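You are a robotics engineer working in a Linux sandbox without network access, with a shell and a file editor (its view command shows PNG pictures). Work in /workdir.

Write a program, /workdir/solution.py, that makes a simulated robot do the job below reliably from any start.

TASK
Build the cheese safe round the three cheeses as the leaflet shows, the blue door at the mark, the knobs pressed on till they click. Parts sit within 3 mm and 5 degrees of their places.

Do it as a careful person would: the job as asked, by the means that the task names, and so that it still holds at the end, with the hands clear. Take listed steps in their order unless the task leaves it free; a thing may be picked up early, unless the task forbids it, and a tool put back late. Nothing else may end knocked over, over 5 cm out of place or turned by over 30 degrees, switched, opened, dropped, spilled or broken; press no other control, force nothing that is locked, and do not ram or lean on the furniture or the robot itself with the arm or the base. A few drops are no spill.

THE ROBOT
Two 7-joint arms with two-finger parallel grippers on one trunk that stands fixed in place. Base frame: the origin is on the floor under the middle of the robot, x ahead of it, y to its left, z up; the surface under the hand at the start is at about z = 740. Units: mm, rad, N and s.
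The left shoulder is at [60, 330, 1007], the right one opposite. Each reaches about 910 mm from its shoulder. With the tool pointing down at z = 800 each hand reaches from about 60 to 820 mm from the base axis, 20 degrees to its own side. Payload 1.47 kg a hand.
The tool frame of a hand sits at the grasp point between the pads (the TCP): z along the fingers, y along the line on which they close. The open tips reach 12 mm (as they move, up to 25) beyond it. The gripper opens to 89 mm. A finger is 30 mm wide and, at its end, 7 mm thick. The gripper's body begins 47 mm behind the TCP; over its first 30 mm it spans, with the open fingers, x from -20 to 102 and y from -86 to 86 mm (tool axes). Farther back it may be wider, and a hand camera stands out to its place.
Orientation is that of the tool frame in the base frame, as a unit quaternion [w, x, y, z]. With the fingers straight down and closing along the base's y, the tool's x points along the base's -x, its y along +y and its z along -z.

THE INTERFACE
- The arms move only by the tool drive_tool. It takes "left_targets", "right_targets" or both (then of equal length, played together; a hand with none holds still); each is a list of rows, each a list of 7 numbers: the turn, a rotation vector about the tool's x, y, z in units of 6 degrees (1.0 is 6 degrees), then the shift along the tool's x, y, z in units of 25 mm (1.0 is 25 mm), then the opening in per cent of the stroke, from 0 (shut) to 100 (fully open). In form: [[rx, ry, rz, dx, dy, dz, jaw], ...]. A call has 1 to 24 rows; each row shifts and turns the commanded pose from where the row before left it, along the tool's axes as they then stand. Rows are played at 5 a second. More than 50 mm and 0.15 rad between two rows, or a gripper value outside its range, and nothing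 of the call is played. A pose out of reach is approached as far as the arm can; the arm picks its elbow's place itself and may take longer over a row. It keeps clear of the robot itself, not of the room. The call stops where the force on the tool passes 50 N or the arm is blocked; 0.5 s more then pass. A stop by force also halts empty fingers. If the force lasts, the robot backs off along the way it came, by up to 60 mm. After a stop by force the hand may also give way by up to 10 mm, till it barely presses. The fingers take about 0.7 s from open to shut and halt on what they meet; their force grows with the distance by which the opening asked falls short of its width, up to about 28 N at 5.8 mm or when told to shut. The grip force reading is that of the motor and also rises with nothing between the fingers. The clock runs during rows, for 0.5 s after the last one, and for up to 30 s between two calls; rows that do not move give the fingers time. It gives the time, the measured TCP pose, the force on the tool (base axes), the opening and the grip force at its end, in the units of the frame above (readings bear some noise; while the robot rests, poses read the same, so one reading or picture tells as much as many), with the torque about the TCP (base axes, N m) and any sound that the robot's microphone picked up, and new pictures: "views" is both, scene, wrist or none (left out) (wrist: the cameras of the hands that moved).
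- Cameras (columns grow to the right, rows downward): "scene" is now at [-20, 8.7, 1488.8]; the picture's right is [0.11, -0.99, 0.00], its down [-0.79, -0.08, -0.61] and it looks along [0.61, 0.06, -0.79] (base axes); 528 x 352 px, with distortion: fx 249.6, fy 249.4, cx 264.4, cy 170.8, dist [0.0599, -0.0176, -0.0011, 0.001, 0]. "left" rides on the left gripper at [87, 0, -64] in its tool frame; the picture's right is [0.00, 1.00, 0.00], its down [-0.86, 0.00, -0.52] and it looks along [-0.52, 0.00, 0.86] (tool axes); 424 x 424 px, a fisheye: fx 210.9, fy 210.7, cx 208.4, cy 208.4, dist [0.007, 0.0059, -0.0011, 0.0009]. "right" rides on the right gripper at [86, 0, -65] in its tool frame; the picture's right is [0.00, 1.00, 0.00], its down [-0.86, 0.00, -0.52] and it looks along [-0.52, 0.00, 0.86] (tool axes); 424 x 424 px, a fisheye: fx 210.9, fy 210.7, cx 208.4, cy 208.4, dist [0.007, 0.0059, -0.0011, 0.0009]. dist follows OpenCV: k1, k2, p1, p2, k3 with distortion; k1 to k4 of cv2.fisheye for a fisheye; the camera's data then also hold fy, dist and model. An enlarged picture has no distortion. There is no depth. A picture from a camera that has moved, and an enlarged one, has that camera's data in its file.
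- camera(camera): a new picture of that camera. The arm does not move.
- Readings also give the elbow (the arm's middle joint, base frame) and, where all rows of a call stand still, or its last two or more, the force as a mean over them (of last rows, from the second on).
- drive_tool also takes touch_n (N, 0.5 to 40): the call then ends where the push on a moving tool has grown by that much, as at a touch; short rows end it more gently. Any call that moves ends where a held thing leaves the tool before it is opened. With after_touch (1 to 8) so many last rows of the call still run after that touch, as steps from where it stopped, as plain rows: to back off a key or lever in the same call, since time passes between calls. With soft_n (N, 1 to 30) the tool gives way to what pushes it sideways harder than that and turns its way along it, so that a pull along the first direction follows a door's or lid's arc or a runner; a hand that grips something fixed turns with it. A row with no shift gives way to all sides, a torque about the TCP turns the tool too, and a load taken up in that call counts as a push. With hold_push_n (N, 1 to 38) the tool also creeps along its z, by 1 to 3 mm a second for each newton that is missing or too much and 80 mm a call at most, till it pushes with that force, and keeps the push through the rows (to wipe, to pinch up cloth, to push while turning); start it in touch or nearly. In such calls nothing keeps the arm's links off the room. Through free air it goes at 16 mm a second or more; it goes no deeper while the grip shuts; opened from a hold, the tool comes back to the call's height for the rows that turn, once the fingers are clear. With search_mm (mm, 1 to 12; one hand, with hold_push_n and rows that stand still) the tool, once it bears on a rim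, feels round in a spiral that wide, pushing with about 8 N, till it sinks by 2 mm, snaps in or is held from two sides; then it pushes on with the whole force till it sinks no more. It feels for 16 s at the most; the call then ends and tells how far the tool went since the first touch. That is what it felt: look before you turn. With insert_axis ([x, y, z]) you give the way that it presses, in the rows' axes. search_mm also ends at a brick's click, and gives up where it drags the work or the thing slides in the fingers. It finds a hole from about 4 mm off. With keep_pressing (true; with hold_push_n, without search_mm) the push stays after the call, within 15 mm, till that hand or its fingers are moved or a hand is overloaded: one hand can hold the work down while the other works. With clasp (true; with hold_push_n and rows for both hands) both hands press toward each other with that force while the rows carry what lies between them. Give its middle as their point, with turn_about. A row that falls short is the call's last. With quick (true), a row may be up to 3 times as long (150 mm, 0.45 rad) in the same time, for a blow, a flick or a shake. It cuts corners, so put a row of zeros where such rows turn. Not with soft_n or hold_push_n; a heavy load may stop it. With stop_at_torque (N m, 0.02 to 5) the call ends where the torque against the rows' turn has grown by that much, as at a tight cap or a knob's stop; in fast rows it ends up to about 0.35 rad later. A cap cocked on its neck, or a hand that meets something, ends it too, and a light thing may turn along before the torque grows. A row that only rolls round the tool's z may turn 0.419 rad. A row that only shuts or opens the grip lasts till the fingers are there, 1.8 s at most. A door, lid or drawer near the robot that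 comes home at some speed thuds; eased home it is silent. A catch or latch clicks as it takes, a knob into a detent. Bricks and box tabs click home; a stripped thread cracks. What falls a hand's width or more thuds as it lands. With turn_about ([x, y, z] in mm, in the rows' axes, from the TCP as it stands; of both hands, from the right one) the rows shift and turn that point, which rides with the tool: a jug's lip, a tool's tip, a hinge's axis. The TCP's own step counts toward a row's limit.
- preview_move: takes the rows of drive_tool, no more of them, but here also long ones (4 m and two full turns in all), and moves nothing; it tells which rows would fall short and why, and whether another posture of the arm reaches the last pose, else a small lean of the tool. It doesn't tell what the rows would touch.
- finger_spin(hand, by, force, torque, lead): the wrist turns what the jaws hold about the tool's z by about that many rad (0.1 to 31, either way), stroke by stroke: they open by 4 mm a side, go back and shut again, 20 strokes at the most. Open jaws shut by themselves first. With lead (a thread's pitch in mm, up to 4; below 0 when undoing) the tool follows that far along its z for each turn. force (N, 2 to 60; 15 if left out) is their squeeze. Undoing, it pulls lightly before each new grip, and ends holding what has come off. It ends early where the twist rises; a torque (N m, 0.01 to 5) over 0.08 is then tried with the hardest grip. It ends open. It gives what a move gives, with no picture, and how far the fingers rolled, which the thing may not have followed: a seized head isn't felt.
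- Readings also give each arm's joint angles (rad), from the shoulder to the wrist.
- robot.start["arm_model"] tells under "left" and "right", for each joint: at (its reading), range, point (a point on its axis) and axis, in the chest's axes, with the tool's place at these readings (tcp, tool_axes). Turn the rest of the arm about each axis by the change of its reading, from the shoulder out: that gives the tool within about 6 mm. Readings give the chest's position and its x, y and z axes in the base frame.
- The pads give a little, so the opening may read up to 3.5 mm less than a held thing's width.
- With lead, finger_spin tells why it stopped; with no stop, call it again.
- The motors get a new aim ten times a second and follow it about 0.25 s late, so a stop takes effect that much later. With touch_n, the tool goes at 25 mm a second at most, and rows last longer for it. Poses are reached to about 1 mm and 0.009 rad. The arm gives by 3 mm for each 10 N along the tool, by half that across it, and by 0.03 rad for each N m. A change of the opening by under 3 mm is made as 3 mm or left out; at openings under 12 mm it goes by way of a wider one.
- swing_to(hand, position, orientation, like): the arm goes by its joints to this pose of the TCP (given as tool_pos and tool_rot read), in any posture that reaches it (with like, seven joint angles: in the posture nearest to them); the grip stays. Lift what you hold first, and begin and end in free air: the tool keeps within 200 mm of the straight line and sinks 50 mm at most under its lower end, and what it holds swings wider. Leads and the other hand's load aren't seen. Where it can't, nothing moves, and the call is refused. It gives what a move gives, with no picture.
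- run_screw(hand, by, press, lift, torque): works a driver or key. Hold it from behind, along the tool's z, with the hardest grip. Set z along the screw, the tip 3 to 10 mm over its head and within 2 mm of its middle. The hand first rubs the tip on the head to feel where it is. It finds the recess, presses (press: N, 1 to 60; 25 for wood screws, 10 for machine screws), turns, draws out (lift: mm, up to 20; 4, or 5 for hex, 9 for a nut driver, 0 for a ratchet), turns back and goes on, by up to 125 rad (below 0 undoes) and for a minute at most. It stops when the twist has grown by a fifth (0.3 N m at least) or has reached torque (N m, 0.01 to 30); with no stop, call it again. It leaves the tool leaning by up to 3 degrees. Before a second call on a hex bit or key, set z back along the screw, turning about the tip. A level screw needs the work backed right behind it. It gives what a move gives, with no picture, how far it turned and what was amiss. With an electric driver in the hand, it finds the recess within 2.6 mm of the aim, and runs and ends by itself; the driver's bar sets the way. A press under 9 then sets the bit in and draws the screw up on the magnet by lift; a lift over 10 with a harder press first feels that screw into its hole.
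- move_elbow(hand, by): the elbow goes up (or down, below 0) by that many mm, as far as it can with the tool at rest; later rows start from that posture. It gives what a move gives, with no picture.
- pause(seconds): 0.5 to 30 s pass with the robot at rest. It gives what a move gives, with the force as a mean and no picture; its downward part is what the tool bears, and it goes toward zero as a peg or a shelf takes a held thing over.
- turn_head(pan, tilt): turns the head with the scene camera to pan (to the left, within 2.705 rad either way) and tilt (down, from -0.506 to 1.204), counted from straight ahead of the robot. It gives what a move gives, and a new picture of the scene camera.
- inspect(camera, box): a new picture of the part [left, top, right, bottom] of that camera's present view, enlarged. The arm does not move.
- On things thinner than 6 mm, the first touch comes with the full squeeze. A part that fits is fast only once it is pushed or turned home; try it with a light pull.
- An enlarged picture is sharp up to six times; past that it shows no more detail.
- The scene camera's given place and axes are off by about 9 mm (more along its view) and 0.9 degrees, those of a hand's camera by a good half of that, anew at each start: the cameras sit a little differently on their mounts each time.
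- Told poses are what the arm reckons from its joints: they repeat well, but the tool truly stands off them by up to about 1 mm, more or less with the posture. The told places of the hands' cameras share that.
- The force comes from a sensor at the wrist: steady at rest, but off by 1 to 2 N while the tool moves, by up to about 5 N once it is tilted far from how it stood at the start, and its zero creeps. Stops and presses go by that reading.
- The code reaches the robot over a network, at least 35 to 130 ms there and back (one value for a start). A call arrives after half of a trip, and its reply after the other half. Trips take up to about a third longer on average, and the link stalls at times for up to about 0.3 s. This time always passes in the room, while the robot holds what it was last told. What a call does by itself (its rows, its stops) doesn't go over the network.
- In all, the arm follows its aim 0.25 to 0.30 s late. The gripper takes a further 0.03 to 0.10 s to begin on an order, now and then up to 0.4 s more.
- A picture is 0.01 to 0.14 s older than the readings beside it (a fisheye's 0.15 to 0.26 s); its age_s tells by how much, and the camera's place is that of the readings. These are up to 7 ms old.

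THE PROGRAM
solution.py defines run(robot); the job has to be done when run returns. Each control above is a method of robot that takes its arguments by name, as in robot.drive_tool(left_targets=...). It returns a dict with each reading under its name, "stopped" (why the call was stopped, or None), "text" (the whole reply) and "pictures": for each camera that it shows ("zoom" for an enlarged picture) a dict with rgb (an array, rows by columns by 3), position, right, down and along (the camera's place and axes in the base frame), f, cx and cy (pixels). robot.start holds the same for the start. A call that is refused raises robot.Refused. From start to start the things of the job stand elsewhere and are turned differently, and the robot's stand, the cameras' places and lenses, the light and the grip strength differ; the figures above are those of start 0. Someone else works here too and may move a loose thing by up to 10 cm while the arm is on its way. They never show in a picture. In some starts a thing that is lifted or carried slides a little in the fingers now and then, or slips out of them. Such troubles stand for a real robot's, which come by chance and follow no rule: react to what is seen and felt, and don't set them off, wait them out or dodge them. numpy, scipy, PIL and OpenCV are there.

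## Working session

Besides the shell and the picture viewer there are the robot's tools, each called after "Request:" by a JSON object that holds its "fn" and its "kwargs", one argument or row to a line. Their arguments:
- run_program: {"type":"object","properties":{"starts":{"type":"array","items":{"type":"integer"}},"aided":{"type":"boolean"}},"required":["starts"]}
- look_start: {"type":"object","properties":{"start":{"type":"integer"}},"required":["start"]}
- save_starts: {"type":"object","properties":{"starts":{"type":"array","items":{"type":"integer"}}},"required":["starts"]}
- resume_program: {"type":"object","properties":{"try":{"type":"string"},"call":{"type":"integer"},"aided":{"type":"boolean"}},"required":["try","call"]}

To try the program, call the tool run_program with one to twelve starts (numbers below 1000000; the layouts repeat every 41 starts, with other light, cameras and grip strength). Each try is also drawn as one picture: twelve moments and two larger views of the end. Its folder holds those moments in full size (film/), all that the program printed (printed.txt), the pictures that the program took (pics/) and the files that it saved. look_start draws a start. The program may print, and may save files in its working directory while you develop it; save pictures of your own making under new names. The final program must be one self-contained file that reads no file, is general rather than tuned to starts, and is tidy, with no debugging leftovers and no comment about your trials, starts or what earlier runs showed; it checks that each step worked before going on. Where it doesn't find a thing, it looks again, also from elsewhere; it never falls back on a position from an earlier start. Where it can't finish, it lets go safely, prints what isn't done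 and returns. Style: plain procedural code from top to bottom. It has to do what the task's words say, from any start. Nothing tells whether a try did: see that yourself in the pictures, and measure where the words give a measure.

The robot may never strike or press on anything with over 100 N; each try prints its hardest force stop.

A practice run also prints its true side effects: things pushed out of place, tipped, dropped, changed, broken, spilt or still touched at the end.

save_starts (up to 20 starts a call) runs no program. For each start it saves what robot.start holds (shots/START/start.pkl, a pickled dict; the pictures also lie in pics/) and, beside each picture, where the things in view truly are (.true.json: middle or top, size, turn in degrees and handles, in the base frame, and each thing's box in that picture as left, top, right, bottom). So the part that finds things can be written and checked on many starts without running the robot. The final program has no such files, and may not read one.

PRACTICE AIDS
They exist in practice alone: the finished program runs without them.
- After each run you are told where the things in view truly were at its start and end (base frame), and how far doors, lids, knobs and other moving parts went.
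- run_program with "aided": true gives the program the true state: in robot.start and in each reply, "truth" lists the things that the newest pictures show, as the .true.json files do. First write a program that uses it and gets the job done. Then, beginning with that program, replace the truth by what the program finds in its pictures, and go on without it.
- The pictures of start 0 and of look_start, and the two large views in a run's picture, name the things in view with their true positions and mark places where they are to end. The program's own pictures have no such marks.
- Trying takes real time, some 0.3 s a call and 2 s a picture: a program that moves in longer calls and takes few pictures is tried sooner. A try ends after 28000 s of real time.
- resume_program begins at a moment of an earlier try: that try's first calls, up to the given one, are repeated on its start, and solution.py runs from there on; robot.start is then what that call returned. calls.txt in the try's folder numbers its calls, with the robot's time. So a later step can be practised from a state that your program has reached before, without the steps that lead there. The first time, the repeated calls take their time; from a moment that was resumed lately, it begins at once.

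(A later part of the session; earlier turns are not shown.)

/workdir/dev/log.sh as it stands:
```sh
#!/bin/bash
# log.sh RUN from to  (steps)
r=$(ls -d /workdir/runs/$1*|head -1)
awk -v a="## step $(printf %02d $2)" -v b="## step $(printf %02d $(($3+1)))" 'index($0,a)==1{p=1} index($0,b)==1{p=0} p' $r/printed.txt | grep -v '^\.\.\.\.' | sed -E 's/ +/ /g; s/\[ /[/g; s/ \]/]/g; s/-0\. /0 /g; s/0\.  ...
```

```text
....................................................................................................................................................................................................................................................................................................................................................................................................................................................................
.......................................................................................................................................................................................................................................................................................................................................................................................................................................................................................................................................................................................................................................................................................................................................................................................................................................................................................................................................................................................................................................
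.......................................................................................................................................................................................................................................................................................................................................................................................................................................................................................................................................................................................................................................................................................................................................................................................................................................................................................................................................................................................................................................
== end 918.2 real 1839 fitted 16 troubles None

start 91: the program ran to its end; ended at 970 s after 617 calls; force stops 0; side effects: none; picture: runs/050_start91/film.png
truly, at the start (base frame, mm): cheese safe base middle [733.0, -3.0, 757.0], turned 41.0 degrees; small round cheese middle [462.0, -101.0, 758.0], turned -40.0 degrees; small round cheese middle [541.0, -326.0, 758.0], turned -147.0 degrees; small round cheese middle [654.0, -511.0, 758.0], turned -124.0 degrees; grooved post middle [561.0, 382.0, 831.0], turned -96.0 degrees; grooved post middle [554.0, 323.0, 831.0], turned -96.0 degrees; grooved post middle [547.0, 263.0, 831.0], turned 84.0 degrees; grooved post middle [540.0, 203.0, 831.0], turned -6.0 degrees; gauze panel middle [656.0, 321.0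, 810.0], turned -108.0 degrees; gauze panel middle [696.0, 308.0, 810.0], turned -108.0 degrees; gauze panel middle [736.0, 295.0, 810.0], turned -108.0 degrees; sliding door panel middle [778.0, 281.0, 829.0], turned -108.0 degrees; cheese safe roof middle [729.0, -335.0, 757.0], turned -5.0 degrees; post knob middle [493.0, -36.0, 750.0], turned -147.0 degrees; post knob middle [512.0, 132.0, 750.0], turned 36.0 degrees; post knob middle [554.0, 39.0, 750.0], turned 16.0 degrees
truly, at the end (base frame, mm): cheese safe base middle [579.0, 30.0, 757.0], turned 90.0 degrees; small round cheese middle [611.0, 68.0, 788.0], turned -70.0 degrees; small round cheese middle [611.0, -5.0, 788.0], turned -147.0 degrees; small round cheese middle [548.0, 31.0, 788.0], turned -139.0 degrees; grooved post middle [659.0, 111.0, 837.0], turned 180.0 degrees; grooved post middle [499.0, 111.0, 838.0], turned -90.0 degrees; grooved post middle [499.0, -50.0, 837.0], turned -2.0 degrees; grooved post middle [659.0, -50.0, 837.0], turned 92.0 degrees; gauze panel middle [579.0, -51.0, 834.0], turned 0.0 degrees; gauze panel middle [579.0, 110.0, 834.0], turned 180.0 degrees; gauze panel middle [499.0, 31.0, 834.0], turned -90.0 degrees; sliding door panel middle [658.0, 31.0, 853.0], turned -90.0 degrees; cheese safe roof middle [579.0, 30.0, 917.0], turned 90.0 degrees; post knob middle [495.0, -53.0, 921.0], turned -155.0 degrees; post knob middle [663.0, -54.0, 921.0], turned -26.0 degrees; post knob middle [495.0, 115.0, 921.0], turned 19.0 degrees
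....................................................................................................................................................................................................................................................................................................................................................................................................................................................................
.......................................................................................................................................................................................................................................................................................................................................................................................................................................................................................................................................................................................................................................................................................................................................................................................................................................................................................................................................................................................................................................
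.......................................................................................................................................................................................................................................................................................................................................................................................................................................................................................................................................................................................................................................................................................................................................................................................................................................................................................................................................................................................................................................
== end 969.8 real 1873 fitted 16 troubles None

start 61: the program ran to its end; ended at 982 s after 607 calls; force stops 0; side effects: none; picture: runs/050_start61/film.png
truly, at the start (base frame, mm): cheese safe base middle [712.0, 79.0, 757.0], turned 79.0 degrees; small round cheese middle [534.0, -23.0, 758.0], turned 92.0 degrees; small round cheese middle [455.0, -107.0, 758.0], turned -86.0 degrees; small round cheese middle [669.0, -344.0, 758.0], turned 47.0 degrees; grooved post middle [489.0, 467.0, 831.0], turned -101.0 degrees; grooved post middle [478.0, 408.0, 831.0], turned -101.0 degrees; grooved post middle [467.0, 349.0, 831.0], turned 79.0 degrees; grooved post middle [456.0, 290.0, 831.0], turned -11.0 degrees; gauze panel middle [599.0, 355.0,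 810.0], turned -110.0 degrees; gauze panel middle [638.0, 341.0, 810.0], turned -110.0 degrees; gauze panel middle [678.0, 326.0, 810.0], turned -110.0 degrees; sliding door panel middle [719.0, 311.0, 829.0], turned -110.0 degrees; cheese safe roof middle [670.0, -175.0, 757.0], turned 1.0 degrees; post knob middle [517.0, 153.0, 750.0], turned -5.0 degrees; post knob middle [468.0, 201.0, 750.0], turned -59.0 degrees; post knob middle [536.0, 93.0, 750.0], turned 125.0 degrees
truly, at the end (base frame, mm): cheese safe base middle [532.0, 109.0, 757.0], turned 90.0 degrees; small round cheese middle [564.0, 72.0, 788.0], turned -86.0 degrees; small round cheese middle [501.0, 109.0, 788.0], turned 92.0 degrees; grooved post middle [612.0, 29.0, 838.0], turned 91.0 degrees; grooved post middle [612.0, 189.0, 837.0], turned 180.0 degrees; grooved post middle [452.0, 189.0, 838.0], turned -90.0 degrees; grooved post middle [452.0, 29.0, 837.0], turned -1.0 degrees; gauze panel middle [532.0, 29.0, 834.0], turned 0.0 degrees; gauze panel middle [452.0, 109.0, 834.0], turned -90.0 degrees; sliding door panel middle [612.0, 109.0, 853.0], turned -90.0 degrees; cheese safe roof middle [532.0, 109.0, 917.0], turned 90.0 degrees; post knob middle [448.0, 25.0, 921.0], turned -6.0 degrees; post knob middle [616.0, 193.0, 921.0], turned -61.0 degrees; post knob middle [616.0, 25.0, 921.0], turned 120.0 degrees; post knob middle [448.0, 193.0, 921.0], turned -11.0 degrees; post holder middle [472.0, 378.0, 752.0], turned -101.0 degrees
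....................................................................................................................................................................................................................................................................................................................................................................................................................................................................
.......................................................................................................................................................................................................................................................................................................................................................................................................................................................................................................................................................................................................................................................................................................................................................................................................................................................................................................................................................................................................................................
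.......................................................................................................................................................................................................................................................................................................................................................................................................................................................................................................................................................................................................................................................................................................................................................................................................................................................................................................................................................................................................................................
== end 982.2 real 1874 fitted 16 troubles None

start 62: the program ran to its end; ended at 865 s after 568 calls; force stops 0; side effects: none; picture: runs/050_start62/film.png
truly, at the start (base frame, mm): cheese safe base middle [594.0, 93.0, 757.0], turned 154.0 degrees; small round cheese middle [385.0, -60.0, 758.0], turned 89.0 degrees; small round cheese middle [468.0, -126.0, 758.0], turned -1.0 degrees; small round cheese middle [419.0, -307.0, 758.0], turned 93.0 degrees; grooved post middle [416.0, 536.0, 831.0], turned -93.0 degrees; grooved post middle [413.0, 476.0, 831.0], turned -93.0 degrees; grooved post middle [410.0, 417.0, 831.0], turned 87.0 degrees; grooved post middle [407.0, 357.0, 831.0], turned -3.0 degrees; gauze panel middle [522.0, 392.0, 810.0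], turned -73.0 degrees; gauze panel middle [562.0, 404.0, 810.0], turned -73.0 degrees; gauze panel middle [602.0, 417.0, 810.0], turned -73.0 degrees; sliding door panel middle [644.0, 430.0, 829.0], turned -73.0 degrees; cheese safe roof middle [718.0, -234.0, 757.0], turned -106.0 degrees; post knob middle [510.0, 278.0, 750.0], turned -109.0 degrees; post knob middle [451.0, 261.0, 750.0], turned -160.0 degrees; post knob middle [420.0, 44.0, 750.0], turned -104.0 degrees
truly, at the end (base frame, mm): cheese safe base middle [539.0, 70.0, 757.0], turned -180.0 degrees; small round cheese middle [576.0, 102.0, 788.0], turned 89.0 degrees; small round cheese middle [540.0, 40.0, 788.0], turned 0.0 degrees; small round cheese middle [504.0, 101.0, 788.0], turned 48.0 degrees; grooved post middle [620.0, -10.0, 837.0], turned 90.0 degrees; grooved post middle [619.0, 150.0, 837.0], turned -180.0 degrees; grooved post middle [459.0, 150.0, 837.0], turned -89.0 degrees; grooved post middle [460.0, -10.0, 837.0], turned 0.0 degrees; gauze panel middle [620.0, 70.0, 834.0], turned -89.0 degrees; gauze panel middle [541.0, -10.0, 834.0], turned 0.0 degrees; gauze panel middle [460.0, 69.0, 834.0], turned -90.0 degrees; sliding door panel middle [540.0, 150.0, 853.0], turned 0.0 degrees; cheese safe roof middle [540.0, 71.0, 917.0], turned -180.0 degrees; post knob middle [456.0, -15.0, 921.0], turned -133.0 degrees; post knob middle [623.0, 154.0, 921.0], turned -165.0 degrees; post knob middle [455.0, 154.0, 921.0], turned -104.0 degrees
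....................................................................................................................................................................................................................................................................................................................................................................................................................................................................
.......................................................................................................................................................................................................................................................................................................................................................................................................................................................................................................................................................................................................................................................................................................................................................................................................................................................................................................................................................................................................................................
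.......................................................................................................................................................................................................................................................................................................................................................................................................................................................................................................................................................................................................................................................................................................................................................................................................................................................................................................................................................................................................................................
== end 864.8 real 1749 fitted 16 troubles None

start 63: the program ran to its end; ended at 1008 s after 607 calls; force stops 0; side effects: none; picture: runs/050_start63/film.png
truly, at the start (base frame, mm): cheese safe base middle [644.0, 110.0, 757.0], turned -94.0 degrees; small round cheese middle [472.0, -71.0, 758.0], turned 78.0 degrees; small round cheese middle [484.0, -225.0, 758.0], turned -51.0 degrees; small round cheese middle [646.0, -382.0, 758.0], turned -27.0 degrees; grooved post middle [506.0, 475.0, 831.0], turned -103.0 degrees; grooved post middle [493.0, 417.0, 831.0], turned -103.0 degrees; grooved post middle [480.0, 358.0, 831.0], turned 77.0 degrees; grooved post middle [466.0, 300.0, 831.0], turned -13.0 degrees; gauze panel middle [637.0, 396.0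, 810.0], turned -73.0 degrees; gauze panel middle [677.0, 408.0, 810.0], turned -73.0 degrees; gauze panel middle [717.0, 420.0, 810.0], turned -73.0 degrees; sliding door panel middle [759.0, 433.0, 829.0], turned -73.0 degrees; cheese safe roof middle [646.0, -169.0, 757.0], turned 0.0 degrees; post knob middle [643.0, 270.0, 750.0], turned -77.0 degrees; post knob middle [495.0, 51.0, 750.0], turned -70.0 degrees; post knob middle [481.0, 223.0, 750.0], turned -102.0 degrees
truly, at the end (base frame, mm): cheese safe base middle [539.0, 79.0, 757.0], turned -90.0 degrees; small round cheese middle [571.0, 80.0, 788.0], turned 78.0 degrees; small round cheese middle [508.0, 43.0, 788.0], turned -51.0 degrees; small round cheese middle [507.0, 116.0, 788.0], turned 33.0 degrees; grooved post middle [619.0, -2.0, 837.0], turned 90.0 degrees; grooved post middle [459.0, 159.0, 837.0], turned -90.0 degrees; grooved post middle [459.0, -1.0, 837.0], turned -1.0 degrees; gauze panel middle [619.0, 78.0, 834.0], turned -90.0 degrees; gauze panel middle [540.0, -2.0, 834.0], turned 0.0 degrees; gauze panel middle [540.0, 158.0, 834.0], turned 180.0 degrees; sliding door panel middle [458.0, 78.0, 853.0], turned -90.0 degrees; cheese safe roof middle [538.0, 78.0, 917.0], turned -90.0 degrees; post knob middle [623.0, 162.0, 921.0], turned -93.0 degrees; post knob middle [455.0, 163.0, 921.0], turned -52.0 degrees; post knob middle [455.0, -5.0, 921.0], turned -82.0 degrees; post knob middle [623.0, -6.0, 921.0], turned 146.0 degrees
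...................................................................................................................................................................................................................................................................................................................................................................................................................................................................
.......................................................................................................................................................................................................................................................................................................................................................................................................................................................................................................................................................................................................................................................................................................................................................................................................................................................................................................................................................................................................................................
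.......................................................................................................................................................................................................................................................................................................................................................................................................................................................................................................................................................................................................................................................................................................................................................................................................................................................................................................................................................................................................................................
== end 1007.7 real 1915 fitted 16 troubles None

start 64: the program ran to its end; ended at 907 s after 601 calls; force stops 0; side effects: none; picture: runs/050_start64/film.png
truly, at the start (base frame, mm): cheese safe base middle [565.0, -122.0, 757.0], turned -169.0 degrees; small round cheese middle [389.0, -293.0, 758.0], turned -25.0 degrees; small round cheese middle [342.0, -370.0, 758.0], turned -92.0 degrees; small round cheese middle [377.0, -517.0, 758.0], turned -115.0 degrees; grooved post middle [391.0, 246.0, 831.0], turned -102.0 degrees; grooved post middle [379.0, 188.0, 831.0], turned -102.0 degrees; grooved post middle [367.0, 129.0, 831.0], turned 78.0 degrees; grooved post middle [354.0, 70.0, 831.0], turned -12.0 degrees; gauze panel middle [492.0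, 190.0, 810.0], turned -108.0 degrees; gauze panel middle [532.0, 177.0, 810.0], turned -108.0 degrees; gauze panel middle [572.0, 164.0, 810.0], turned -108.0 degrees; sliding door panel middle [614.0, 150.0, 829.0], turned -108.0 degrees; cheese safe roof middle [586.0, -465.0, 757.0], turned -29.0 degrees; post knob middle [400.0, -30.0, 750.0], turned -118.0 degrees; post knob middle [492.0, 34.0, 750.0], turned -29.0 degrees; post knob middle [348.0, -102.0, 750.0], turned 64.0 degrees
truly, at the end (base frame, mm): cheese safe base middle [491.0, -39.0, 757.0], turned 165.0 degrees; small round cheese middle [535.0, -17.0, 788.0], turned -25.0 degrees; small round cheese middle [484.0, -69.0, 788.0], turned -92.0 degrees; small round cheese middle [465.0, 1.0, 788.0], turned -160.0 degrees; grooved post middle [548.0, -137.0, 838.0], turned 75.0 degrees; grooved post middle [588.0, 18.0, 837.0], turned 166.0 degrees; grooved post middle [393.0, -96.0, 837.0], turned -16.0 degrees; grooved post middle [434.0, 59.0, 838.0], turned -105.0 degrees; gauze panel middle [470.0, -116.0, 834.0], turned 165.0 degrees; gauze panel middle [414.0, -18.0, 834.0], turned -104.0 degrees; sliding door panel middle [511.0, 38.0, 853.0], turned 165.0 degrees; cheese safe roof middle [490.0, -39.0, 917.0], turned 165.0 degrees; post knob middle [388.0, -98.0, 921.0], turned -154.0 degrees; post knob middle [593.0, 21.0, 921.0], turned -25.0 degrees; post knob middle [431.0, 64.0, 921.0], turned 23.0 degrees; post knob middle [551.0, -142.0, 921.0], turned -69.0 degrees
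....................................................................................................................................................................................................................................................................................................................................................................................................................................................................
.......................................................................................................................................................................................................................................................................................................................................................................................................................................................................................................................................................................................................................................................................................................................................................................................................................................................................................................................................................................................................................................
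.......................................................................................................................................................................................................................................................................................................................................................................................................................................................................................................................................................................................................................................................................................................................................................................................................................................................................................................................................................................................................................................
== end 907.1 real 1841 fitted 16 troubles None

start 65: the program ran to its end; ended at 910 s after 581 calls; force stops 0; side effects: none; picture: runs/050_start65/film.png
truly, at the start (base frame, mm): cheese safe base middle [708.0, -13.0, 757.0], turned -19.0 degrees; small round cheese middle [546.0, -288.0, 758.0], turned 21.0 degrees; small round cheese middle [457.0, -247.0, 758.0], turned -9.0 degrees; small round cheese middle [480.0, -376.0, 758.0], turned 169.0 degrees; grooved post middle [475.0, 396.0, 831.0], turned -84.0 degrees; grooved post middle [481.0, 337.0, 831.0], turned -84.0 degrees; grooved post middle [488.0, 277.0, 831.0], turned 96.0 degrees; grooved post middle [495.0, 217.0, 831.0], turned 6.0 degrees; gauze panel middle [620.0, 387.0, 810.0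], turned -129.0 degrees; gauze panel middle [652.0, 360.0, 810.0], turned -129.0 degrees; gauze panel middle [685.0, 334.0, 810.0], turned -129.0 degrees; sliding door panel middle [720.0, 307.0, 829.0], turned -129.0 degrees; cheese safe roof middle [724.0, -386.0, 757.0], turned 77.0 degrees; post knob middle [535.0, 97.0, 750.0], turned 36.0 degrees; post knob middle [458.0, -52.0, 750.0], turned -84.0 degrees; post knob middle [567.0, -187.0, 750.0], turned -72.0 degrees
truly, at the end (base frame, mm): cheese safe base middle [532.0, 38.0, 757.0], turned -1.0 degrees; small round cheese middle [496.0, 7.0, 788.0], turned 17.0 degrees; small round cheese middle [567.0, 5.0, 788.0], turned -9.0 degrees; small round cheese middle [533.0, 70.0, 788.0], turned -162.0 degrees; grooved post middle [611.0, -43.0, 837.0], turned 89.0 degrees; grooved post middle [452.0, 119.0, 837.0], turned -91.0 degrees; grooved post middle [451.0, -41.0, 837.0], turned 0.0 degrees; gauze panel middle [612.0, 37.0, 834.0], turned 89.0 degrees; gauze panel middle [533.0, 119.0, 834.0], turned 179.0 degrees; gauze panel middle [452.0, 39.0, 834.0], turned 90.0 degrees; sliding door panel middle [532.0, -42.0, 853.0], turned 179.0 degrees; cheese safe roof middle [531.0, 38.0, 917.0], turned -1.0 degrees; post knob middle [615.0, -47.0, 921.0], turned 16.0 degrees; post knob middle [448.0, 123.0, 921.0], turned -121.0 degrees; post knob middle [447.0, -45.0, 921.0], turned -74.0 degrees; post knob middle [617.0, 122.0, 921.0], turned 175.0 degrees
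....................................................................................................................................................................................................................................................................................................................................................................................................................................................................
.......................................................................................................................................................................................................................................................................................................................................................................................................................................................................................................................................................................................................................................................................................................................................................................................................................................................................................................................................................................................................................................
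.......................................................................................................................................................................................................................................................................................................................................................................................................................................................................................................................................................................................................................................................................................................................................................................................................................................................................................................................................................................................................................................
== end 910.4 real 1733 fitted 16 troubles None

start 66: the program ran to its end; ended at 936 s after 591 calls; force stops 0; side effects: none; picture: runs/050_start66/film.png
truly, at the start (base frame, mm): cheese safe base middle [557.0, 71.0, 757.0], turned -83.0 degrees; small round cheese middle [407.0, -162.0, 758.0], turned 11.0 degrees; small round cheese middle [313.0, -287.0, 758.0], turned -13.0 degrees; small round cheese middle [391.0, -335.0, 758.0], turned -159.0 degrees; grooved post middle [375.0, 405.0, 831.0], turned -92.0 degrees; grooved post middle [373.0, 345.0, 831.0], turned -92.0 degrees; grooved post middle [371.0, 285.0, 831.0], turned 88.0 degrees; grooved post middle [368.0, 225.0, 831.0], turned -2.0 degrees; gauze panel middle [487.0, 362.0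, 810.0], turned -112.0 degrees; gauze panel middle [526.0, 347.0, 810.0], turned -112.0 degrees; gauze panel middle [565.0, 331.0, 810.0], turned -112.0 degrees; sliding door panel middle [606.0, 315.0, 829.0], turned -112.0 degrees; cheese safe roof middle [575.0, -184.0, 757.0], turned 87.0 degrees; post knob middle [403.0, 151.0, 750.0], turned 75.0 degrees; post knob middle [362.0, 136.0, 750.0], turned 66.0 degrees; post knob middle [330.0, -61.0, 750.0], turned -156.0 degrees
truly, at the end (base frame, mm): cheese safe base middle [538.0, 70.0, 757.0], turned -90.0 degrees; small round cheese middle [570.0, 71.0, 788.0], turned 11.0 degrees; small round cheese middle [508.0, 35.0, 788.0], turned -13.0 degrees; small round cheese middle [507.0, 107.0, 788.0], turned -100.0 degrees; grooved post middle [618.0, -10.0, 838.0], turned 89.0 degrees; grooved post middle [459.0, 152.0, 838.0], turned -90.0 degrees; grooved post middle [457.0, -9.0, 837.0], turned 0.0 degrees; gauze panel middle [619.0, 70.0, 834.0], turned -90.0 degrees; gauze panel middle [538.0, -9.0, 834.0], turned -1.0 degrees; gauze panel middle [539.0, 151.0, 834.0], turned 179.0 degrees; sliding door panel middle [458.0, 72.0, 853.0], turned -91.0 degrees; cheese safe roof middle [538.0, 71.0, 917.0], turned -91.0 degrees; post knob middle [453.0, -13.0, 921.0], turned 74.0 degrees; post knob middle [623.0, 154.0, 921.0], turned 66.0 degrees; post knob middle [622.0, -14.0, 921.0], turned -163.0 degrees; post knob middle [455.0, 156.0, 921.0], turned 161.0 degrees
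....................................................................................................................................................................................................................................................................................................................................................................................................................................................................
.......................................................................................................................................................................................................................................................................................................................................................................................................................................................................................................................................................................................................................................................................................................................................................................................................................................................................................................................................................................................................................................
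.......................................................................................................................................................................................................................................................................................................................................................................................................................................................................................................................................................................................................................................................................................................................................................................................................................................................................................................................................................................................................................................
== end 936.4 real 1860 fitted 16 troubles None

start 67: the program ran to its end; ended at 976 s after 613 calls; force stops 0; side effects: none; picture: runs/050_start67/film.png
truly, at the start (base frame, mm): cheese safe base middle [642.0, 68.0, 757.0], turned 179.0 degrees; small round cheese middle [532.0, -166.0, 758.0], turned -83.0 degrees; small round cheese middle [527.0, -248.0, 758.0], turned 175.0 degrees; small round cheese middle [593.0, -370.0, 758.0], turned -8.0 degrees; grooved post middle [529.0, 433.0, 831.0], turned -112.0 degrees; grooved post middle [507.0, 377.0, 831.0], turned -112.0 degrees; grooved post middle [484.0, 322.0, 831.0], turned 68.0 degrees; grooved post middle [462.0, 266.0, 831.0], turned -22.0 degrees; gauze panel middle [645.0, 449.0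, 810.0], turned -114.0 degrees; gauze panel middle [684.0, 432.0, 810.0], turned -114.0 degrees; gauze panel middle [722.0, 415.0, 810.0], turned -114.0 degrees; sliding door panel middle [762.0, 397.0, 829.0], turned -114.0 degrees; cheese safe roof middle [708.0, -196.0, 757.0], turned 2.0 degrees; post knob middle [487.0, 129.0, 750.0], turned -140.0 degrees; post knob middle [456.0, 185.0, 750.0], turned -172.0 degrees; post knob middle [431.0, 82.0, 750.0], turned -91.0 degrees
truly, at the end (base frame, mm): cheese safe base middle [541.0, 80.0, 757.0], turned 179.0 degrees; small round cheese middle [541.0, 49.0, 788.0], turned 174.0 degrees; small round cheese middle [505.0, 112.0, 788.0], turned -69.0 degrees; grooved post middle [620.0, -2.0, 837.0], turned 89.0 degrees; grooved post middle [462.0, 161.0, 837.0], turned -92.0 degrees; grooved post middle [459.0, 1.0, 837.0], turned -2.0 degrees; gauze panel middle [540.0, -1.0, 834.0], turned -1.0 degrees; gauze panel middle [461.0, 81.0, 834.0], turned -91.0 degrees; sliding door panel middle [543.0, 159.0, 853.0], turned 179.0 degrees; cheese safe roof middle [540.0, 80.0, 917.0], turned 179.0 degrees; post knob middle [458.0, 165.0, 921.0], turned -147.0 degrees; post knob middle [455.0, -3.0, 921.0], turned 174.0 degrees; post knob middle [627.0, 162.0, 921.0], turned -139.0 degrees; post knob middle [623.0, -6.0, 921.0], turned 3.0 degrees; post holder middle [495.0, 349.0, 752.0], turned -112.0 degrees
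....................................................................................................................................................................................................................................................................................................................................................................................................................................................................
.......................................................................................................................................................................................................................................................................................................................................................................................................................................................................................................................................................................................................................................................................................................................................................................................................................................................................................................................................................................................................................................
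.......................................................................................................................................................................................................................................................................................................................................................................................................................................................................................................................................................................................................................................................................................................................................................................................................................................................................................................................................................................................................................................
== end 976.0 real 1940 fitted 16 troubles None

start 71: the program ran to its end; ended at 970 s after 614 calls; force stops 0; side effects: none; picture: runs/050_start71/film.png
truly, at the start (base frame, mm): cheese safe base middle [641.0, 101.0, 757.0], turned -166.0 degrees; small round cheese middle [457.0, -89.0, 758.0], turned -166.0 degrees; small round cheese middle [453.0, -195.0, 758.0], turned -14.0 degrees; small round cheese middle [449.0, -400.0, 758.0], turned 68.0 degrees; grooved post middle [452.0, 414.0, 831.0], turned -90.0 degrees; grooved post middle [452.0, 354.0, 831.0], turned -90.0 degrees; grooved post middle [452.0, 294.0, 831.0], turned 90.0 degrees; grooved post middle [453.0, 234.0, 831.0], turned 0.0 degrees; gauze panel middle [595.0, 357.0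, 810.0], turned -70.0 degrees; gauze panel middle [634.0, 371.0, 810.0], turned -70.0 degrees; gauze panel middle [673.0, 386.0, 810.0], turned -70.0 degrees; sliding door panel middle [715.0, 401.0, 829.0], turned -70.0 degrees; cheese safe roof middle [652.0, -286.0, 757.0], turned 131.0 degrees; post knob middle [429.0, 42.0, 750.0], turned 32.0 degrees; post knob middle [394.0, 153.0, 750.0], turned 22.0 degrees; post knob middle [442.0, 100.0, 750.0], turned -159.0 degrees
truly, at the end (base frame, mm): cheese safe base middle [530.0, 60.0, 757.0], turned -180.0 degrees; small round cheese middle [567.0, 92.0, 788.0], turned -166.0 degrees; small round cheese middle [530.0, 29.0, 788.0], turned -14.0 degrees; small round cheese middle [495.0, 91.0, 788.0], turned 9.0 degrees; grooved post middle [610.0, -20.0, 837.0], turned 90.0 degrees; grooved post middle [610.0, 140.0, 837.0], turned -179.0 degrees; grooved post middle [450.0, 139.0, 837.0], turned -91.0 degrees; grooved post middle [450.0, -21.0, 837.0], turned 0.0 degrees; gauze panel middle [610.0, 60.0, 834.0], turned -90.0 degrees; gauze panel middle [531.0, -20.0, 834.0], turned 0.0 degrees; gauze panel middle [450.0, 59.0, 834.0], turned -90.0 degrees; sliding door panel middle [530.0, 139.0, 853.0], turned -180.0 degrees; cheese safe roof middle [530.0, 60.0, 917.0], turned -180.0 degrees; post knob middle [614.0, 144.0, 921.0], turned 68.0 degrees; post knob middle [614.0, -24.0, 921.0], turned -7.0 degrees; post knob middle [446.0, 143.0, 921.0], turned -160.0 degrees
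....................................................................................................................................................................................................................................................................................................................................................................................................................................................................
.......................................................................................................................................................................................................................................................................................................................................................................................................................................................................................................................................................................................................................................................................................................................................................................................................................................................................................................................................................................................................................................
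.......................................................................................................................................................................................................................................................................................................................................................................................................................................................................................................................................................................................................................................................................................................................................................................................................................................................................................................................................................................................................................................
== end 970.3 real 1891 fitted 16 troubles None
```

```bash
cd /workdir; W=190 dev/log.sh 050_start75 2 2 | grep -v "fit#" | grep -v "17.0\]\|42.0\]" | head -90; grep -h "pushed" runs/050_*/printed.txt | awk '{print $4}' | sort -n | tr '\n' ' '
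```

```text
## step 02 place_base
 site [600 10.] from [781.21 -2.58] turn 77 strain [32.38] ['knob 2', 'knob 3', 'knob 4']
 [21] grasp cost 1.1 right knob 2 at [600 -123. 740.] tilt 0
 [32] grasp cost 2.0 right knob 3 at [612. 30 740.] tilt 0
 [43] grasp cost 0.8 right knob 4 at [570 33. 740.] tilt 0
 [60] set_jaw t=120.1 ['right', 14.0] -> pos [750.8 -71.9 800.4] F [-0.1 0.3 0.4] w 14.0 g 0.1 
 [63] set_jaw t=123.5 ['right', 0.0] -> pos [751.1 -71.4 799.7] F [-0.4 1.9 1.8] w 4.8 g 27.6 
 [65] drive_tool t=125.7 stopped=stopped in row 1 (right hand): the held thing left the tool; the commanded pose is now the measured one []
 [66] set_jaw t=126.7 ['right', 19.0] -> pos [741.6 -75. 802.4] F [0 0.3 0.4] w 18.8 g 0.0 
 site [600 10.] from [773.67 -7.28] turn 77 strain [32.38] ['knob 3']
 [70] grasp cost 1.4 right knob 3 at [588. -168. 740.] tilt 0
 [87] set_jaw t=157.3 ['right', 14.0] -> pos [744.4 -76.7 801.5] F [-0.5 0.4 0.1] w 14.4 g 0.1 
 [90] set_jaw t=161.2 ['right', 0.0] -> pos [744.5 -76.4 799.5] F [0.8 1. 0.1] w 4.4 g 26.5 
 [92] drive_tool t=163.8 stopped=stopped in row 2 (right hand): the held thing left the tool; the commanded pose is now the measured one []
 [93] set_jaw t=164.8 ['right', 19.0] -> pos [730.8 -78.8 802.5] F [-0.2 0.6 0.3] w 18.8 g 0.1 
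 [99] follow base True [744.14 -5.23] -> [762.14 -11.23]
 site [600 10.] from [762.14 -11.23] turn 79 strain [32.38] ['knob 3']
 [99] grasp cost 1.4 right knob 3 at [588. -168. 740.] tilt 0
 [116] set_jaw t=198.2 ['right', 14.0] -> pos [728.5 -79.5 802.] F [-0.4 0.9 0.5] w 14.4 g 0.0 
 [119] set_jaw t=201.8 ['right', 0.0] -> pos [728.8 -78.9 799.6] F [0.1 1.3 0.3] w 4.8 g 27.0 
 [121] set_jaw t=204.6 ['right', 19.0] -> pos [746.2 -84.9 802.3] F [-0.3 0.5 0.4] w 18.8 g 0.0 
 [127] follow base True [749.36 -10.27] -> [767.36 -13.27]
 site [600 10.] from [767.36 -13.27] turn 74 strain [32.38] ['knob 3']
 [127] grasp cost 1.3 right knob 3 at [588. -168. 740.] tilt 0
 [144] set_jaw t=238.7 ['right', 14.0] -> pos [737.5 -82.8 802.] F [-0.2 0.5 0.2] w 14.4 g 0.1 
 [147] set_jaw t=242.5 ['right', 0.0] -> pos [737.6 -82.5 799.3] F [-0.2 1. 0.5] w 4.8 g 26.9 
 [150] set_jaw t=245.8 ['right', 19.0] -> pos [730.4 -83.7 800.6] F [-0.2 0.7 -0.4] w 18.8 g 0.0 
 [156] follow base True [741.21 -9.84] -> [756.21 -15.84]
 site [600 10.] from [756.21 -15.84] turn 77 strain [32.38] ['knob 3']
 [156] grasp cost 1.4 right knob 3 at [588. -168. 740.] tilt 0
 [173] set_jaw t=278.0 ['right', 14.0] -> pos [724.3 -84.1 802.2] F [-0.8 0.7 0.] w 14.4 g 0.0 
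 [176] set_jaw t=281.8 ['right', 0.0] -> pos [724.4 -83.2 799.7] F [0.1 2.6 0.4] w 4.8 g 26.3 
 [178] set_jaw t=284.7 ['right', 19.0] -> pos [742.9 -89.4 802.4] F [-0.6 0.2 0.4] w 18.8 g 0.0 
 [184] follow base True [744.28 -15.35] -> [762.28 -18.35]
 site [600 10.] from [762.28 -18.35] turn 76 strain [32.38] ['knob 3']
 [184] grasp cost 1.3 right knob 3 at [588. -168. 740.] tilt 0
 [201] set_jaw t=319.3 ['right', 14.0] -> pos [732.4 -88.6 801.] F [-0.4 0.8 0.1] w 14.4 g 0.1 
 [204] set_jaw t=322.8 ['right', 0.0] -> pos [732.5 -87.8 799.5] F [0.5 2.4 -0.1] w 5.2 g 27.2 
 [205] drive_tool t=324.4 stopped=stopped in row 4 (right hand): the held thing left the tool; the commanded pose is now the measured one []
 [206] set_jaw t=325.6 ['right', 19.0] -> pos [746.6 -90.9 802.3] F [-0.5 0.8 0.4] w 18.8 g 0.1 
 [212] follow base True [749.47 -17.92] -> [761.47 -20.92]
!! [212] t=332.0 TROUBLE ('the base does not slide to its place',) in place_base < persist < persist < build < run < run
 site [600 10.] from [761.47 -20.92] turn 76 strain [32.38] ['knob 3']
 [221] grasp cost 2.6 right knob 3 at [588. -168. 740.] tilt 0
 [238] set_jaw t=372.5 ['right', 14.0] -> pos [733.5 -90.2 800.1] F [-0.7 1. 0.3] w 13.6 g 0.0 
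 [241] set_jaw t=375.9 ['right', 0.0] -> pos [733.2 -89.3 799.6] F [0.5 2.6 0.3] w 5.2 g 27.0 
 [243] drive_tool t=378.3 stopped=stopped in row 2 (right hand): the held thing left the tool; the commanded pose is now the measured one []
 [244] set_jaw t=379.2 ['right', 19.0] -> pos [721.2 -89. 802.2] F [-0.3 0.7 0.4] w 18.8 g 0.0 
 [250] follow base True [734.16 -15.45] -> [752.16 -24.45]
 site [600 10.] from [752.16 -24.45] turn 75 strain [32.38] ['knob 3']
 [250] grasp cost 1.4 right knob 3 at [588. -168. 740.] tilt 0
 [267] set_jaw t=410.9 ['right', 14.0] -> pos [703.4 -63.6 798.3] F [-0.4 0.6 0.4] w 14.4 g 0.2 
 [270] set_jaw t=414.4 ['right', 0.0] -> pos [703.9 -63.5 796.8] F [0.6 0.8 0.3] w 6.8 g 27.3 
 [272] set_jaw t=416.8 ['right', 19.0] -> pos [709. -76.4 796.5] F [-0.2 0.9 0.] w 18.8 g 0.0 
 [278] follow base True [739.29 -22.96] -> [751.29 -25.96]
 site [600 10.] from [751.29 -25.96] turn 69 strain [32.38] ['knob 3']
 [278] grasp cost 1.2 right knob 3 at [588. -168. 740.] tilt 0
 [295] set_jaw t=452.4 ['right', 14.0] -> pos [687.5 -21.8 799.] F [-0.4 0.6 0.5] w 14.0 g 0.1 
 [298] set_jaw t=456.2 ['right', 0.0] -> pos [688.3 -21.1 797.] F [1.7 1.7 0.4] w 6.8 g 27.8 
 [300] set_jaw t=458.7 ['right', 19.0] -> pos [677.6 -40.8 796.8] F [-0.5 0.8 0.3] w 18.8 g 0.1 
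 site [600 10.] from [735.57 -34.54] turn 60 strain [32.38] ['knob 3']
 [304] grasp cost 1.6 right knob 3 at [588. -168. 740.] tilt 0
 [321] set_jaw t=487.7 ['right', 34.0] -> pos [707.8 -50.3 796.4] F [-0.3 0.5 0.6] w 34.4 g 0.0 
 [324] set_jaw t=491.2 ['right', 0.0] -> pos [708.3 -49.8 796.7] F [1.5 2.1 0.1] w 24.8 g 27.7 
 [337] set_jaw t=504.1 ['right', 39.0] -> pos [596.6 -19.7 795.3] F [-0.9 0.9 1.2] w 38.8 g 0.2 
== 02: call 341 t=508.0 real 870 q [0.02 0.8 0.93]
base 599.1,8.0,-0.0 | roof 759.4,-338.0,103.1 | post rack 571.3,271.8,-79.0 | post 1 554.1,360.2,-79.0 | post 2 565.5,301.3,-79.0 | post 3 577.0,242.4,-79.0 | post 4 588.4,183.5,-79.0 | pane
896.8 896.9 896.9 897.1 897.2 897.2 897.4 897.5 897.6 897.6 897.6 897.6 897.7 897.7 897.8 897.8 897.8 897.9 897.9 897.9 897.9 898.0 898.0 898.0 898.0 898.1 898.1 898.1 898.1 898.2 898.2 898.2 898.2 898.3 898.3 898.4 933.4 933.8 935.1 935.1 935.5 935.8 935.8 936.0 936.1 936.1 936.2 936.3 
```

```bash
cd /workdir && grep -l "'right', 14.0\|'left', 14.0" runs/0[345]*/printed.txt | tr '\n' ' '; echo; for r in 050_start91 049_start50 050_start61 050_start65 049_start37; do echo $r; W=150 dev/log.sh $r 2 2 | grep -v "fit#" | grep -v "17.0\]\|42.0\]\|68.0\]\|grasp cost" | head -12; done; timeout 500 python dev/p2.py | cut -c1-190
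```

```text
runs/032_start0/printed.txt runs/032_start9/printed.txt runs/040_start41/printed.txt runs/040_start50/printed.txt runs/041_start50/printed.txt runs/049_start50/printed.txt runs/050_start63/printed.txt runs/050_start75/printed.txt runs/050_start91/printed.txt 
050_start91
## step 02 place_base
 site [600 10.] from [733.04 -3.69] turn 34 strain [22.08] ['knob 1', 'knob 2', 'knob 3', 'knob 4']
 [72] set_jaw t=144.0 ['right', 14.0] -> pos [703.1 -65.4 797.7] F [0 0.2 0.2] w 13.9 g 0.0 
 [75] set_jaw t=147.7 ['right', 0.0] -> pos [703.5 -65.2 796.4] F [1.2 1.3 0.2] w 8.4 g 22.3 
 [80] set_jaw t=152.7 ['right', 19.0] -> pos [671.1 -65.1 796.5] F [0.1 0.2 0.] w 19.1 g 0.1 
 site [580 30.] from [698.99 -2.54] turn 48 strain [21.32] ['cheese 3']
 [90] set_jaw t=169.2 ['right', 0.0] -> pos [462.9 -101.1 768.8] F [0.2 0.2 -0.1] w 48.7 g 22.1 
 [101] set_jaw t=188.8 ['right', 34.0] -> pos [685.4 -14.9 798.4] F [-0.1 0.1 -0.3] w 33.9 g 0.0 
 [104] set_jaw t=192.8 ['right', 0.0] -> pos [684.4 -13.1 796.] F [-0.8 2.6 0.4] w 27.3 g 21.6 
 [117] set_jaw t=207.1 ['right', 39.0] -> pos [577.3 12.4 797.] F [0.1 0.1 -0.1] w 38.9 g 0.2 
== 02: call 121 t=210.9 real 410 q [0.11 0.71 0.79]
base 579.3,29.7,90.0 | roof 729.6,-335.1,-4.5 | post rack 550.3,292.4,-96.4 | post 1 560.3,381.9,-96.4 | post 2 553.6,322.3,-96.4 | post 3 547.0,262.6
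049_start50
## step 02 place_base
 site [600 10.] from [732.33 -3.7] turn 34 strain [22.08] ['knob 1', 'knob 2', 'knob 3', 'knob 4']
 [72] set_jaw t=150.4 ['right', 14.0] -> pos [702.4 -65.1 798.9] F [0.3 0.3 -0.1] w 13.7 g 0.0 
 [75] set_jaw t=154.4 ['right', 0.0] -> pos [702. -64. 796.9] F [0.4 2.7 0.4] w 7.1 g 25.7 
 [80] set_jaw t=159.9 ['right', 19.0] -> pos [670.7 -63.9 797.] F [0.2 0.3 -0.1] w 18.9 g 0.0 
 site [580 30.] from [696.2 -0.25] turn 46 strain [21.32] ['cheese 3']
 [90] set_jaw t=176.8 ['right', 0.0] -> pos [462.3 -101. 768.3] F [0.4 0.1 0.2] w 48.7 g 26.2 
 [101] set_jaw t=197.3 ['right', 34.0] -> pos [682.3 -12.1 797.8] F [0.2 0 -0.1] w 34.0 g 0.1 
 [104] set_jaw t=201.3 ['right', 0.0] -> pos [682.3 -12. 796.] F [0.2 0.1 0.] w 0.0 g 20.6 
 [105] set_jaw t=202.6 ['right', 39.0] -> pos [682.3 -12. 796.] F [0.2 0.2 -0.1] w 38.9 g 0.0 
 [111] follow base True [696.04 -0.5] -> [618.04 56.5]
 site [610 10.] from [618.04 56.5] turn 25 strain [23.46] ['knob 4']
050_start61
## step 02 place_base
 site [530 110.] from [711.29 79.06] turn 11 strain [0.96] ['cheese 1', 'knob 1', 'knob 2', 'knob 3', 'knob 4']
 [27] set_jaw t=74.2 ['right', 0.0] -> pos [532.8 -21.6 768.4] F [0.1 -0.2 -0.1] w 49.3 g 23.4 
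 [95] adjust t=203.7 ['left', 0.0] -> True pos [684.1 89.9 985.7] F [-0.4 -0.1 -0.4] w 88.8 g 0.0 [2.06 1.52 -13.89 0.12 -0.48 -0.3] [712.28 79.59] 79
 [101] set_jaw t=216.8 ['left', 34.0] -> pos [715.1 97.8 798.6] F [-0.3 -0.1 -0.5] w 33.9 g 0.1 
 [104] set_jaw t=220.5 ['left', 0.0] -> pos [714.7 97.4 795.8] F [-2.3 0.6 0.1] w 27.2 g 23.1 
 [117] set_jaw t=237.3 ['left', 39.0] -> pos [530.4 127.2 796.] F [-0.2 -0.1 -0.5] w 38.9 g 0.1 
== 02: call 121 t=241.0 real 477 q [0.17 0.18 0.29]
base 531.8,109.3,90.1 | roof 668.9,-175.4,1.0 | post rack 472.3,378.4,-100.8 | post 1 489.2,466.8,-100.8 | post 2 478.0,407.9,-100.8 | post 3 466.7,34
050_start65
## step 02 place_base
 site [530 40.] from [706.67 -12.57] turn 19 strain [1.74] ['knob 2', 'knob 3', 'knob 4']
 [60] set_jaw t=124.2 ['right', 34.0] -> pos [695.1 -42.6 798.2] F [0.1 0.1 0.2] w 34.0 g 0.0 
 [63] set_jaw t=127.8 ['right', 0.0] -> pos [696.4 -42. 797.2] F [2.7 1.3 0.2] w 24.8 g 28.6 
 [76] set_jaw t=143.5 ['right', 39.0] -> pos [531.1 8.6 797.4] F [0.1 -0.3 0.] w 38.8 g 0.0 
== 02: call 80 t=147.6 real 318 q [-0.08 0.71 1.08]
base 530.6,38.7,-0.6 | roof 722.9,-385.1,77.0 | post rack 483.8,307.5,-83.8 | post 1 474.0,396.9,-83.8 | post 2 480.5,337.3,-83.8 | post 3 487.0,277.6
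049_start37
## step 02 place_base
 site [530 -30.] from [702.32 -140.84] turn -33 strain [20.27] ['knob 1', 'knob 2', 'knob 3', 'knob 4']
 [71] set_jaw t=133.1 ['right', 34.0] -> pos [712.2 -156.2 797.9] F [0.3 0.1 -0.2] w 33.9 g 0.1 
 [74] set_jaw t=136.8 ['right', 0.0] -> pos [711.6 -156.6 796.2] F [-2.3 -1.5 0.7] w 27.3 g 28.1 
 [87] set_jaw t=154.1 ['right', 39.0] -> pos [529. -48.5 796.4] F [0.4 0.1 0.2] w 38.6 g 0.1 
== 02: call 91 t=157.8 real 333 q [-0.25 0.49 1.01]
base 530.8,-29.9,89.8 | roof 691.6,-506.8,-32.2 | post rack 496.0,233.8,-80.5 | post 1 481.1,322.5,-80.5 | post 2 491.1,263.4,-80.5 | post 3 501.0,204
0 site [530. -70.] yaw 90 turn -15 strain 12.9 slide 2.1 right 7 blk 4 2s | ch: 3 4 4 po: 6r 5r 5 3 pa: 8 5 14X ro: 6 kn: 5 5 6 7 do: 12
1 site [550.  90.] yaw -172 turn 0 strain 1.3 slide 0.0 right 27 blk 2 5s | ch: 3 5 4 po: 7 2 2 2 pa: 4 4 12X ro: 4 kn: 8 8l 7l 8 do: 4
2 site [520. 130.] yaw -165 turn 13 strain 1.2 slide 0.6 right 27 blk 3 14s | ch: 3 5 4 po: 4 2 2 2 pa: 4 4 13X ro: 5 kn: 8 8l 7l 8l do: 2
3 site [490. -10.] yaw -98 turn 0 strain 1.0 slide 0.0 right 27 blk 2 12s | ch: 4 4 4 po: 5 2 2 2 pa: 4 4 12X ro: 5 kn: 5 6 7 7 do: 5
4 site [580.   0.] yaw -180 turn -98 strain 30.7 slide 2.2 left 27 blk 4 2s | ch: 3 4 4 po: 6r 5 3 3 pa: 12 7 15X ro: 7 kn: 5 9 5 5 do: 23E
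5 site [480. -30.] yaw -180 turn -2 strain 1.0 slide 0.0 right 27 blk 4 3s | ch: 3 3 4 po: 4 3 3 3 pa: 5 5 13X ro: 5 kn: 5 5 5 6 do: 5
6 site [530.  60.] yaw 172 turn 0 strain 3.9 slide 0.0 right 27 blk 4 7s | ch: 3 4 5 po: 5 3 3 2 pa: 4 5 13X ro: 5 kn: 5 9l 7 6 do: 7
7 site [540.  70.] yaw -90 turn 49 strain 19.3 slide 1.8 right 27 blk 4 8s | ch: 3 4 4 po: 5 3 3 2 pa: 5 5 15X ro: 5 kn: 5 9l 7l 7 do: 23E
8 site [540.  60.] yaw -175 turn 0 strain 2.3 slide 0.0 right 27 blk 4 13s | ch: 3 4 4 po: 5 2 2 2 pa: 4 5 13X ro: 4 kn: 5 9l 7 5 do: 6
9 site [600.  10.] yaw 75 turn 34 strain 22.1 slide 2.9 right 7 blk 4 3s | ch: 4 5 4 po: 9r 7 3 3 pa: 6 5 14X ro: 5 kn: 5 10 6 7 do: 24E
10 site [512.  94.] yaw 88 turn 0 strain 1.5 slide 0.0 None None blk 3 3s | ch: 3 3 4 po: 5 2 2 2 pa: 4 4 12X ro: 5 kn: 6 8l 7l 8 do: 4
11 site [480. -40.] yaw -180 turn -9 strain 5.0 slide 0.0 right 27 blk 5 4s | ch: 3 4 4 po: 5 3 3 3 pa: 5 5 13X ro: 4 kn: 5 5 5 5 do: 8
12 site [530.  60.] yaw -180 turn -9 strain 8.5 slide 2.0 left 27 blk 4 5s | ch: 4 4 4 po: 5 2 2 2 pa: 4 5 14X ro: 7 kn: 5 9 5 6 do: 10
13 site [500.   0.] yaw -94 turn 0 strain 1.9 slide 0.1 right 27 blk 5 5s | ch: 3 4 4 po: 5 3 3 2 pa: 5 5 13X ro: 5 kn: 5 6 5 5 do: 6
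14 site [500. -10.] yaw -86 turn 0 strain 6.3 slide 0.0 right 27 blk 4 4s | ch: 3 3 4 po: 4r 5 3 2 pa: 5 5 13X ro: 5 kn: 5 6 5 6 do: 11
15 site [530.  30.] yaw -78 turn 0 strain 1.5 slide 0.0 right 27 blk 4 6s | ch: 3 3 4 po: 5 3 3 2 pa: 5 5 12X ro: 4 kn: 5 7 5 6 do: 5
16 site [500.  94.] yaw 97 turn 0 strain 1.3 slide 0.0 None None blk 3 5s | ch: 3 4 4 po: 4 2 2 2 pa: 4 4 12X ro: 5 kn: 5 8l 7l 7l do: 2
17 site [480. -30.] yaw -180 turn -9 strain 0.9 slide 0.0 right 27 blk 3 6s | ch: 3 4 4 po: 4 3 2 2 pa: 4 5 13X ro: 4 kn: 5 5 7 7 do: 4
18 site [540.  50.] yaw -79 turn 0 strain 1.1 slide 0.0 right 27 blk 2 7s | ch: 3 3 4 po: 6 2 3 2 pa: 5 5 12X ro: 5 kn: 6 8l 6l 7l do: 3
19 site [510.  20.] yaw -6 turn 0 strain 1.4 slide 0.0 right 27 blk 2 6s | ch: 3 4 4 po: 4 2 2 2 pa: 4 5 13X ro: 5 kn: 5 7l 6l 7l do: 2
20 site [530. 110.] yaw 90 turn 11 strain 1.0 slide 2.9 left 27 blk 5 4s | ch: 4 5 4 po: 5 3 3 2 pa: 4 4 13X ro: 5 kn: 6 9l 7 6 do: 5
21 site [540.  70.] yaw 180 turn 26 strain 1.2 slide 0.1 right 27 blk 2 10s | ch: 3 4 4 po: 4 2 2 2 pa: 4 4 12X ro: 5 kn: 5 7l 5l 7l do: 2
22 site [540.  80.] yaw -94 turn 0 strain 8.8 slide 2.0 right 27 blk 3 4s | ch: 4 4 5 po: 5 3 3 2 pa: 4 5 13X ro: 5 kn: 5 8l 7 5 do: 12
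23 site [490. -40.] yaw 165 turn -26 strain 3.6 slide 0.0 right 27 blk 3 3s | ch: 3 3 3 po: 6 3 3 2 pa: 7 5 13X ro: 5 kn: 5 5 5 6 do: 5
24 site [530.  40.] yaw 0 turn 19 strain 1.7 slide 1.2 right 27 blk 3 2s | ch: 3 4 4 po: 5 3 2 2 pa: 5 4 13X ro: 5 kn: 5 8 6 6 do: 5
25 site [540.  70.] yaw -90 turn -7 strain 1.5 slide 0.0 right 27 blk 3 6s | ch: 3 3 4 po: 5 2 2 2 pa: 4 4 12X ro: 5 kn: 5 8l 7l 7 do: 4
26 site [540.  80.] yaw 179 turn 0 strain 5.1 slide 0.3 right 27 blk 4 4s | ch: 4 4 4 po: 5 3 3 2 pa: 4 5 14X ro: 6 kn: 5 9l 7 6 do: 8
27 site [500. -90.] yaw 90 turn -88 strain 13.4 slide 0.2 right 27 blk 3 2s | ch: 3 3 3 po: 6r 5 3 2 pa: 8 6 14X ro: 6 kn: 5 5 7 9 do: 13
28 site [550. 100.] yaw -90 turn 18 strain 3.4 slide 0.0 right 27 blk 2 11s | ch: 3 4 4 po: 4 2 2 2 pa: 4 4 12X ro: 5 kn: 7 7l 6l 7 do: 11
29 site [500.  30.] yaw 7 turn 0 strain 3.2 slide 0.2 right 27 blk 5 8s | ch: 3 3 4 po: 4 2 3 2 pa: 5 5 13X ro: 5 kn: 5 7 5 5 do: 6
30 site [530.  60.] yaw -180 turn -14 strain 1.0 slide 1.7 right 27 blk 4 10s | ch: 3 4 5 po: 5 3 2 2 pa: 4 5 13X ro: 4 kn: 5 9l 7 5 do: 5
31 site [490.  30.] yaw 90 turn 39 strain 1.8 slide 0.0 right 27 blk 3 15s | ch: 3 3 3 po: 4 2 2 2 pa: 4 4 13X ro: 4 kn: 5 8 6 6 do: 5
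32 site [550.  50.] yaw 94 turn 0 strain 8.5 slide 0.1 right 27 blk 3 8s | ch: 3 3 4 po: 6 3 3 2 pa: 4 5 14X ro: 5 kn: 5 9l 7 6 do: 12
```

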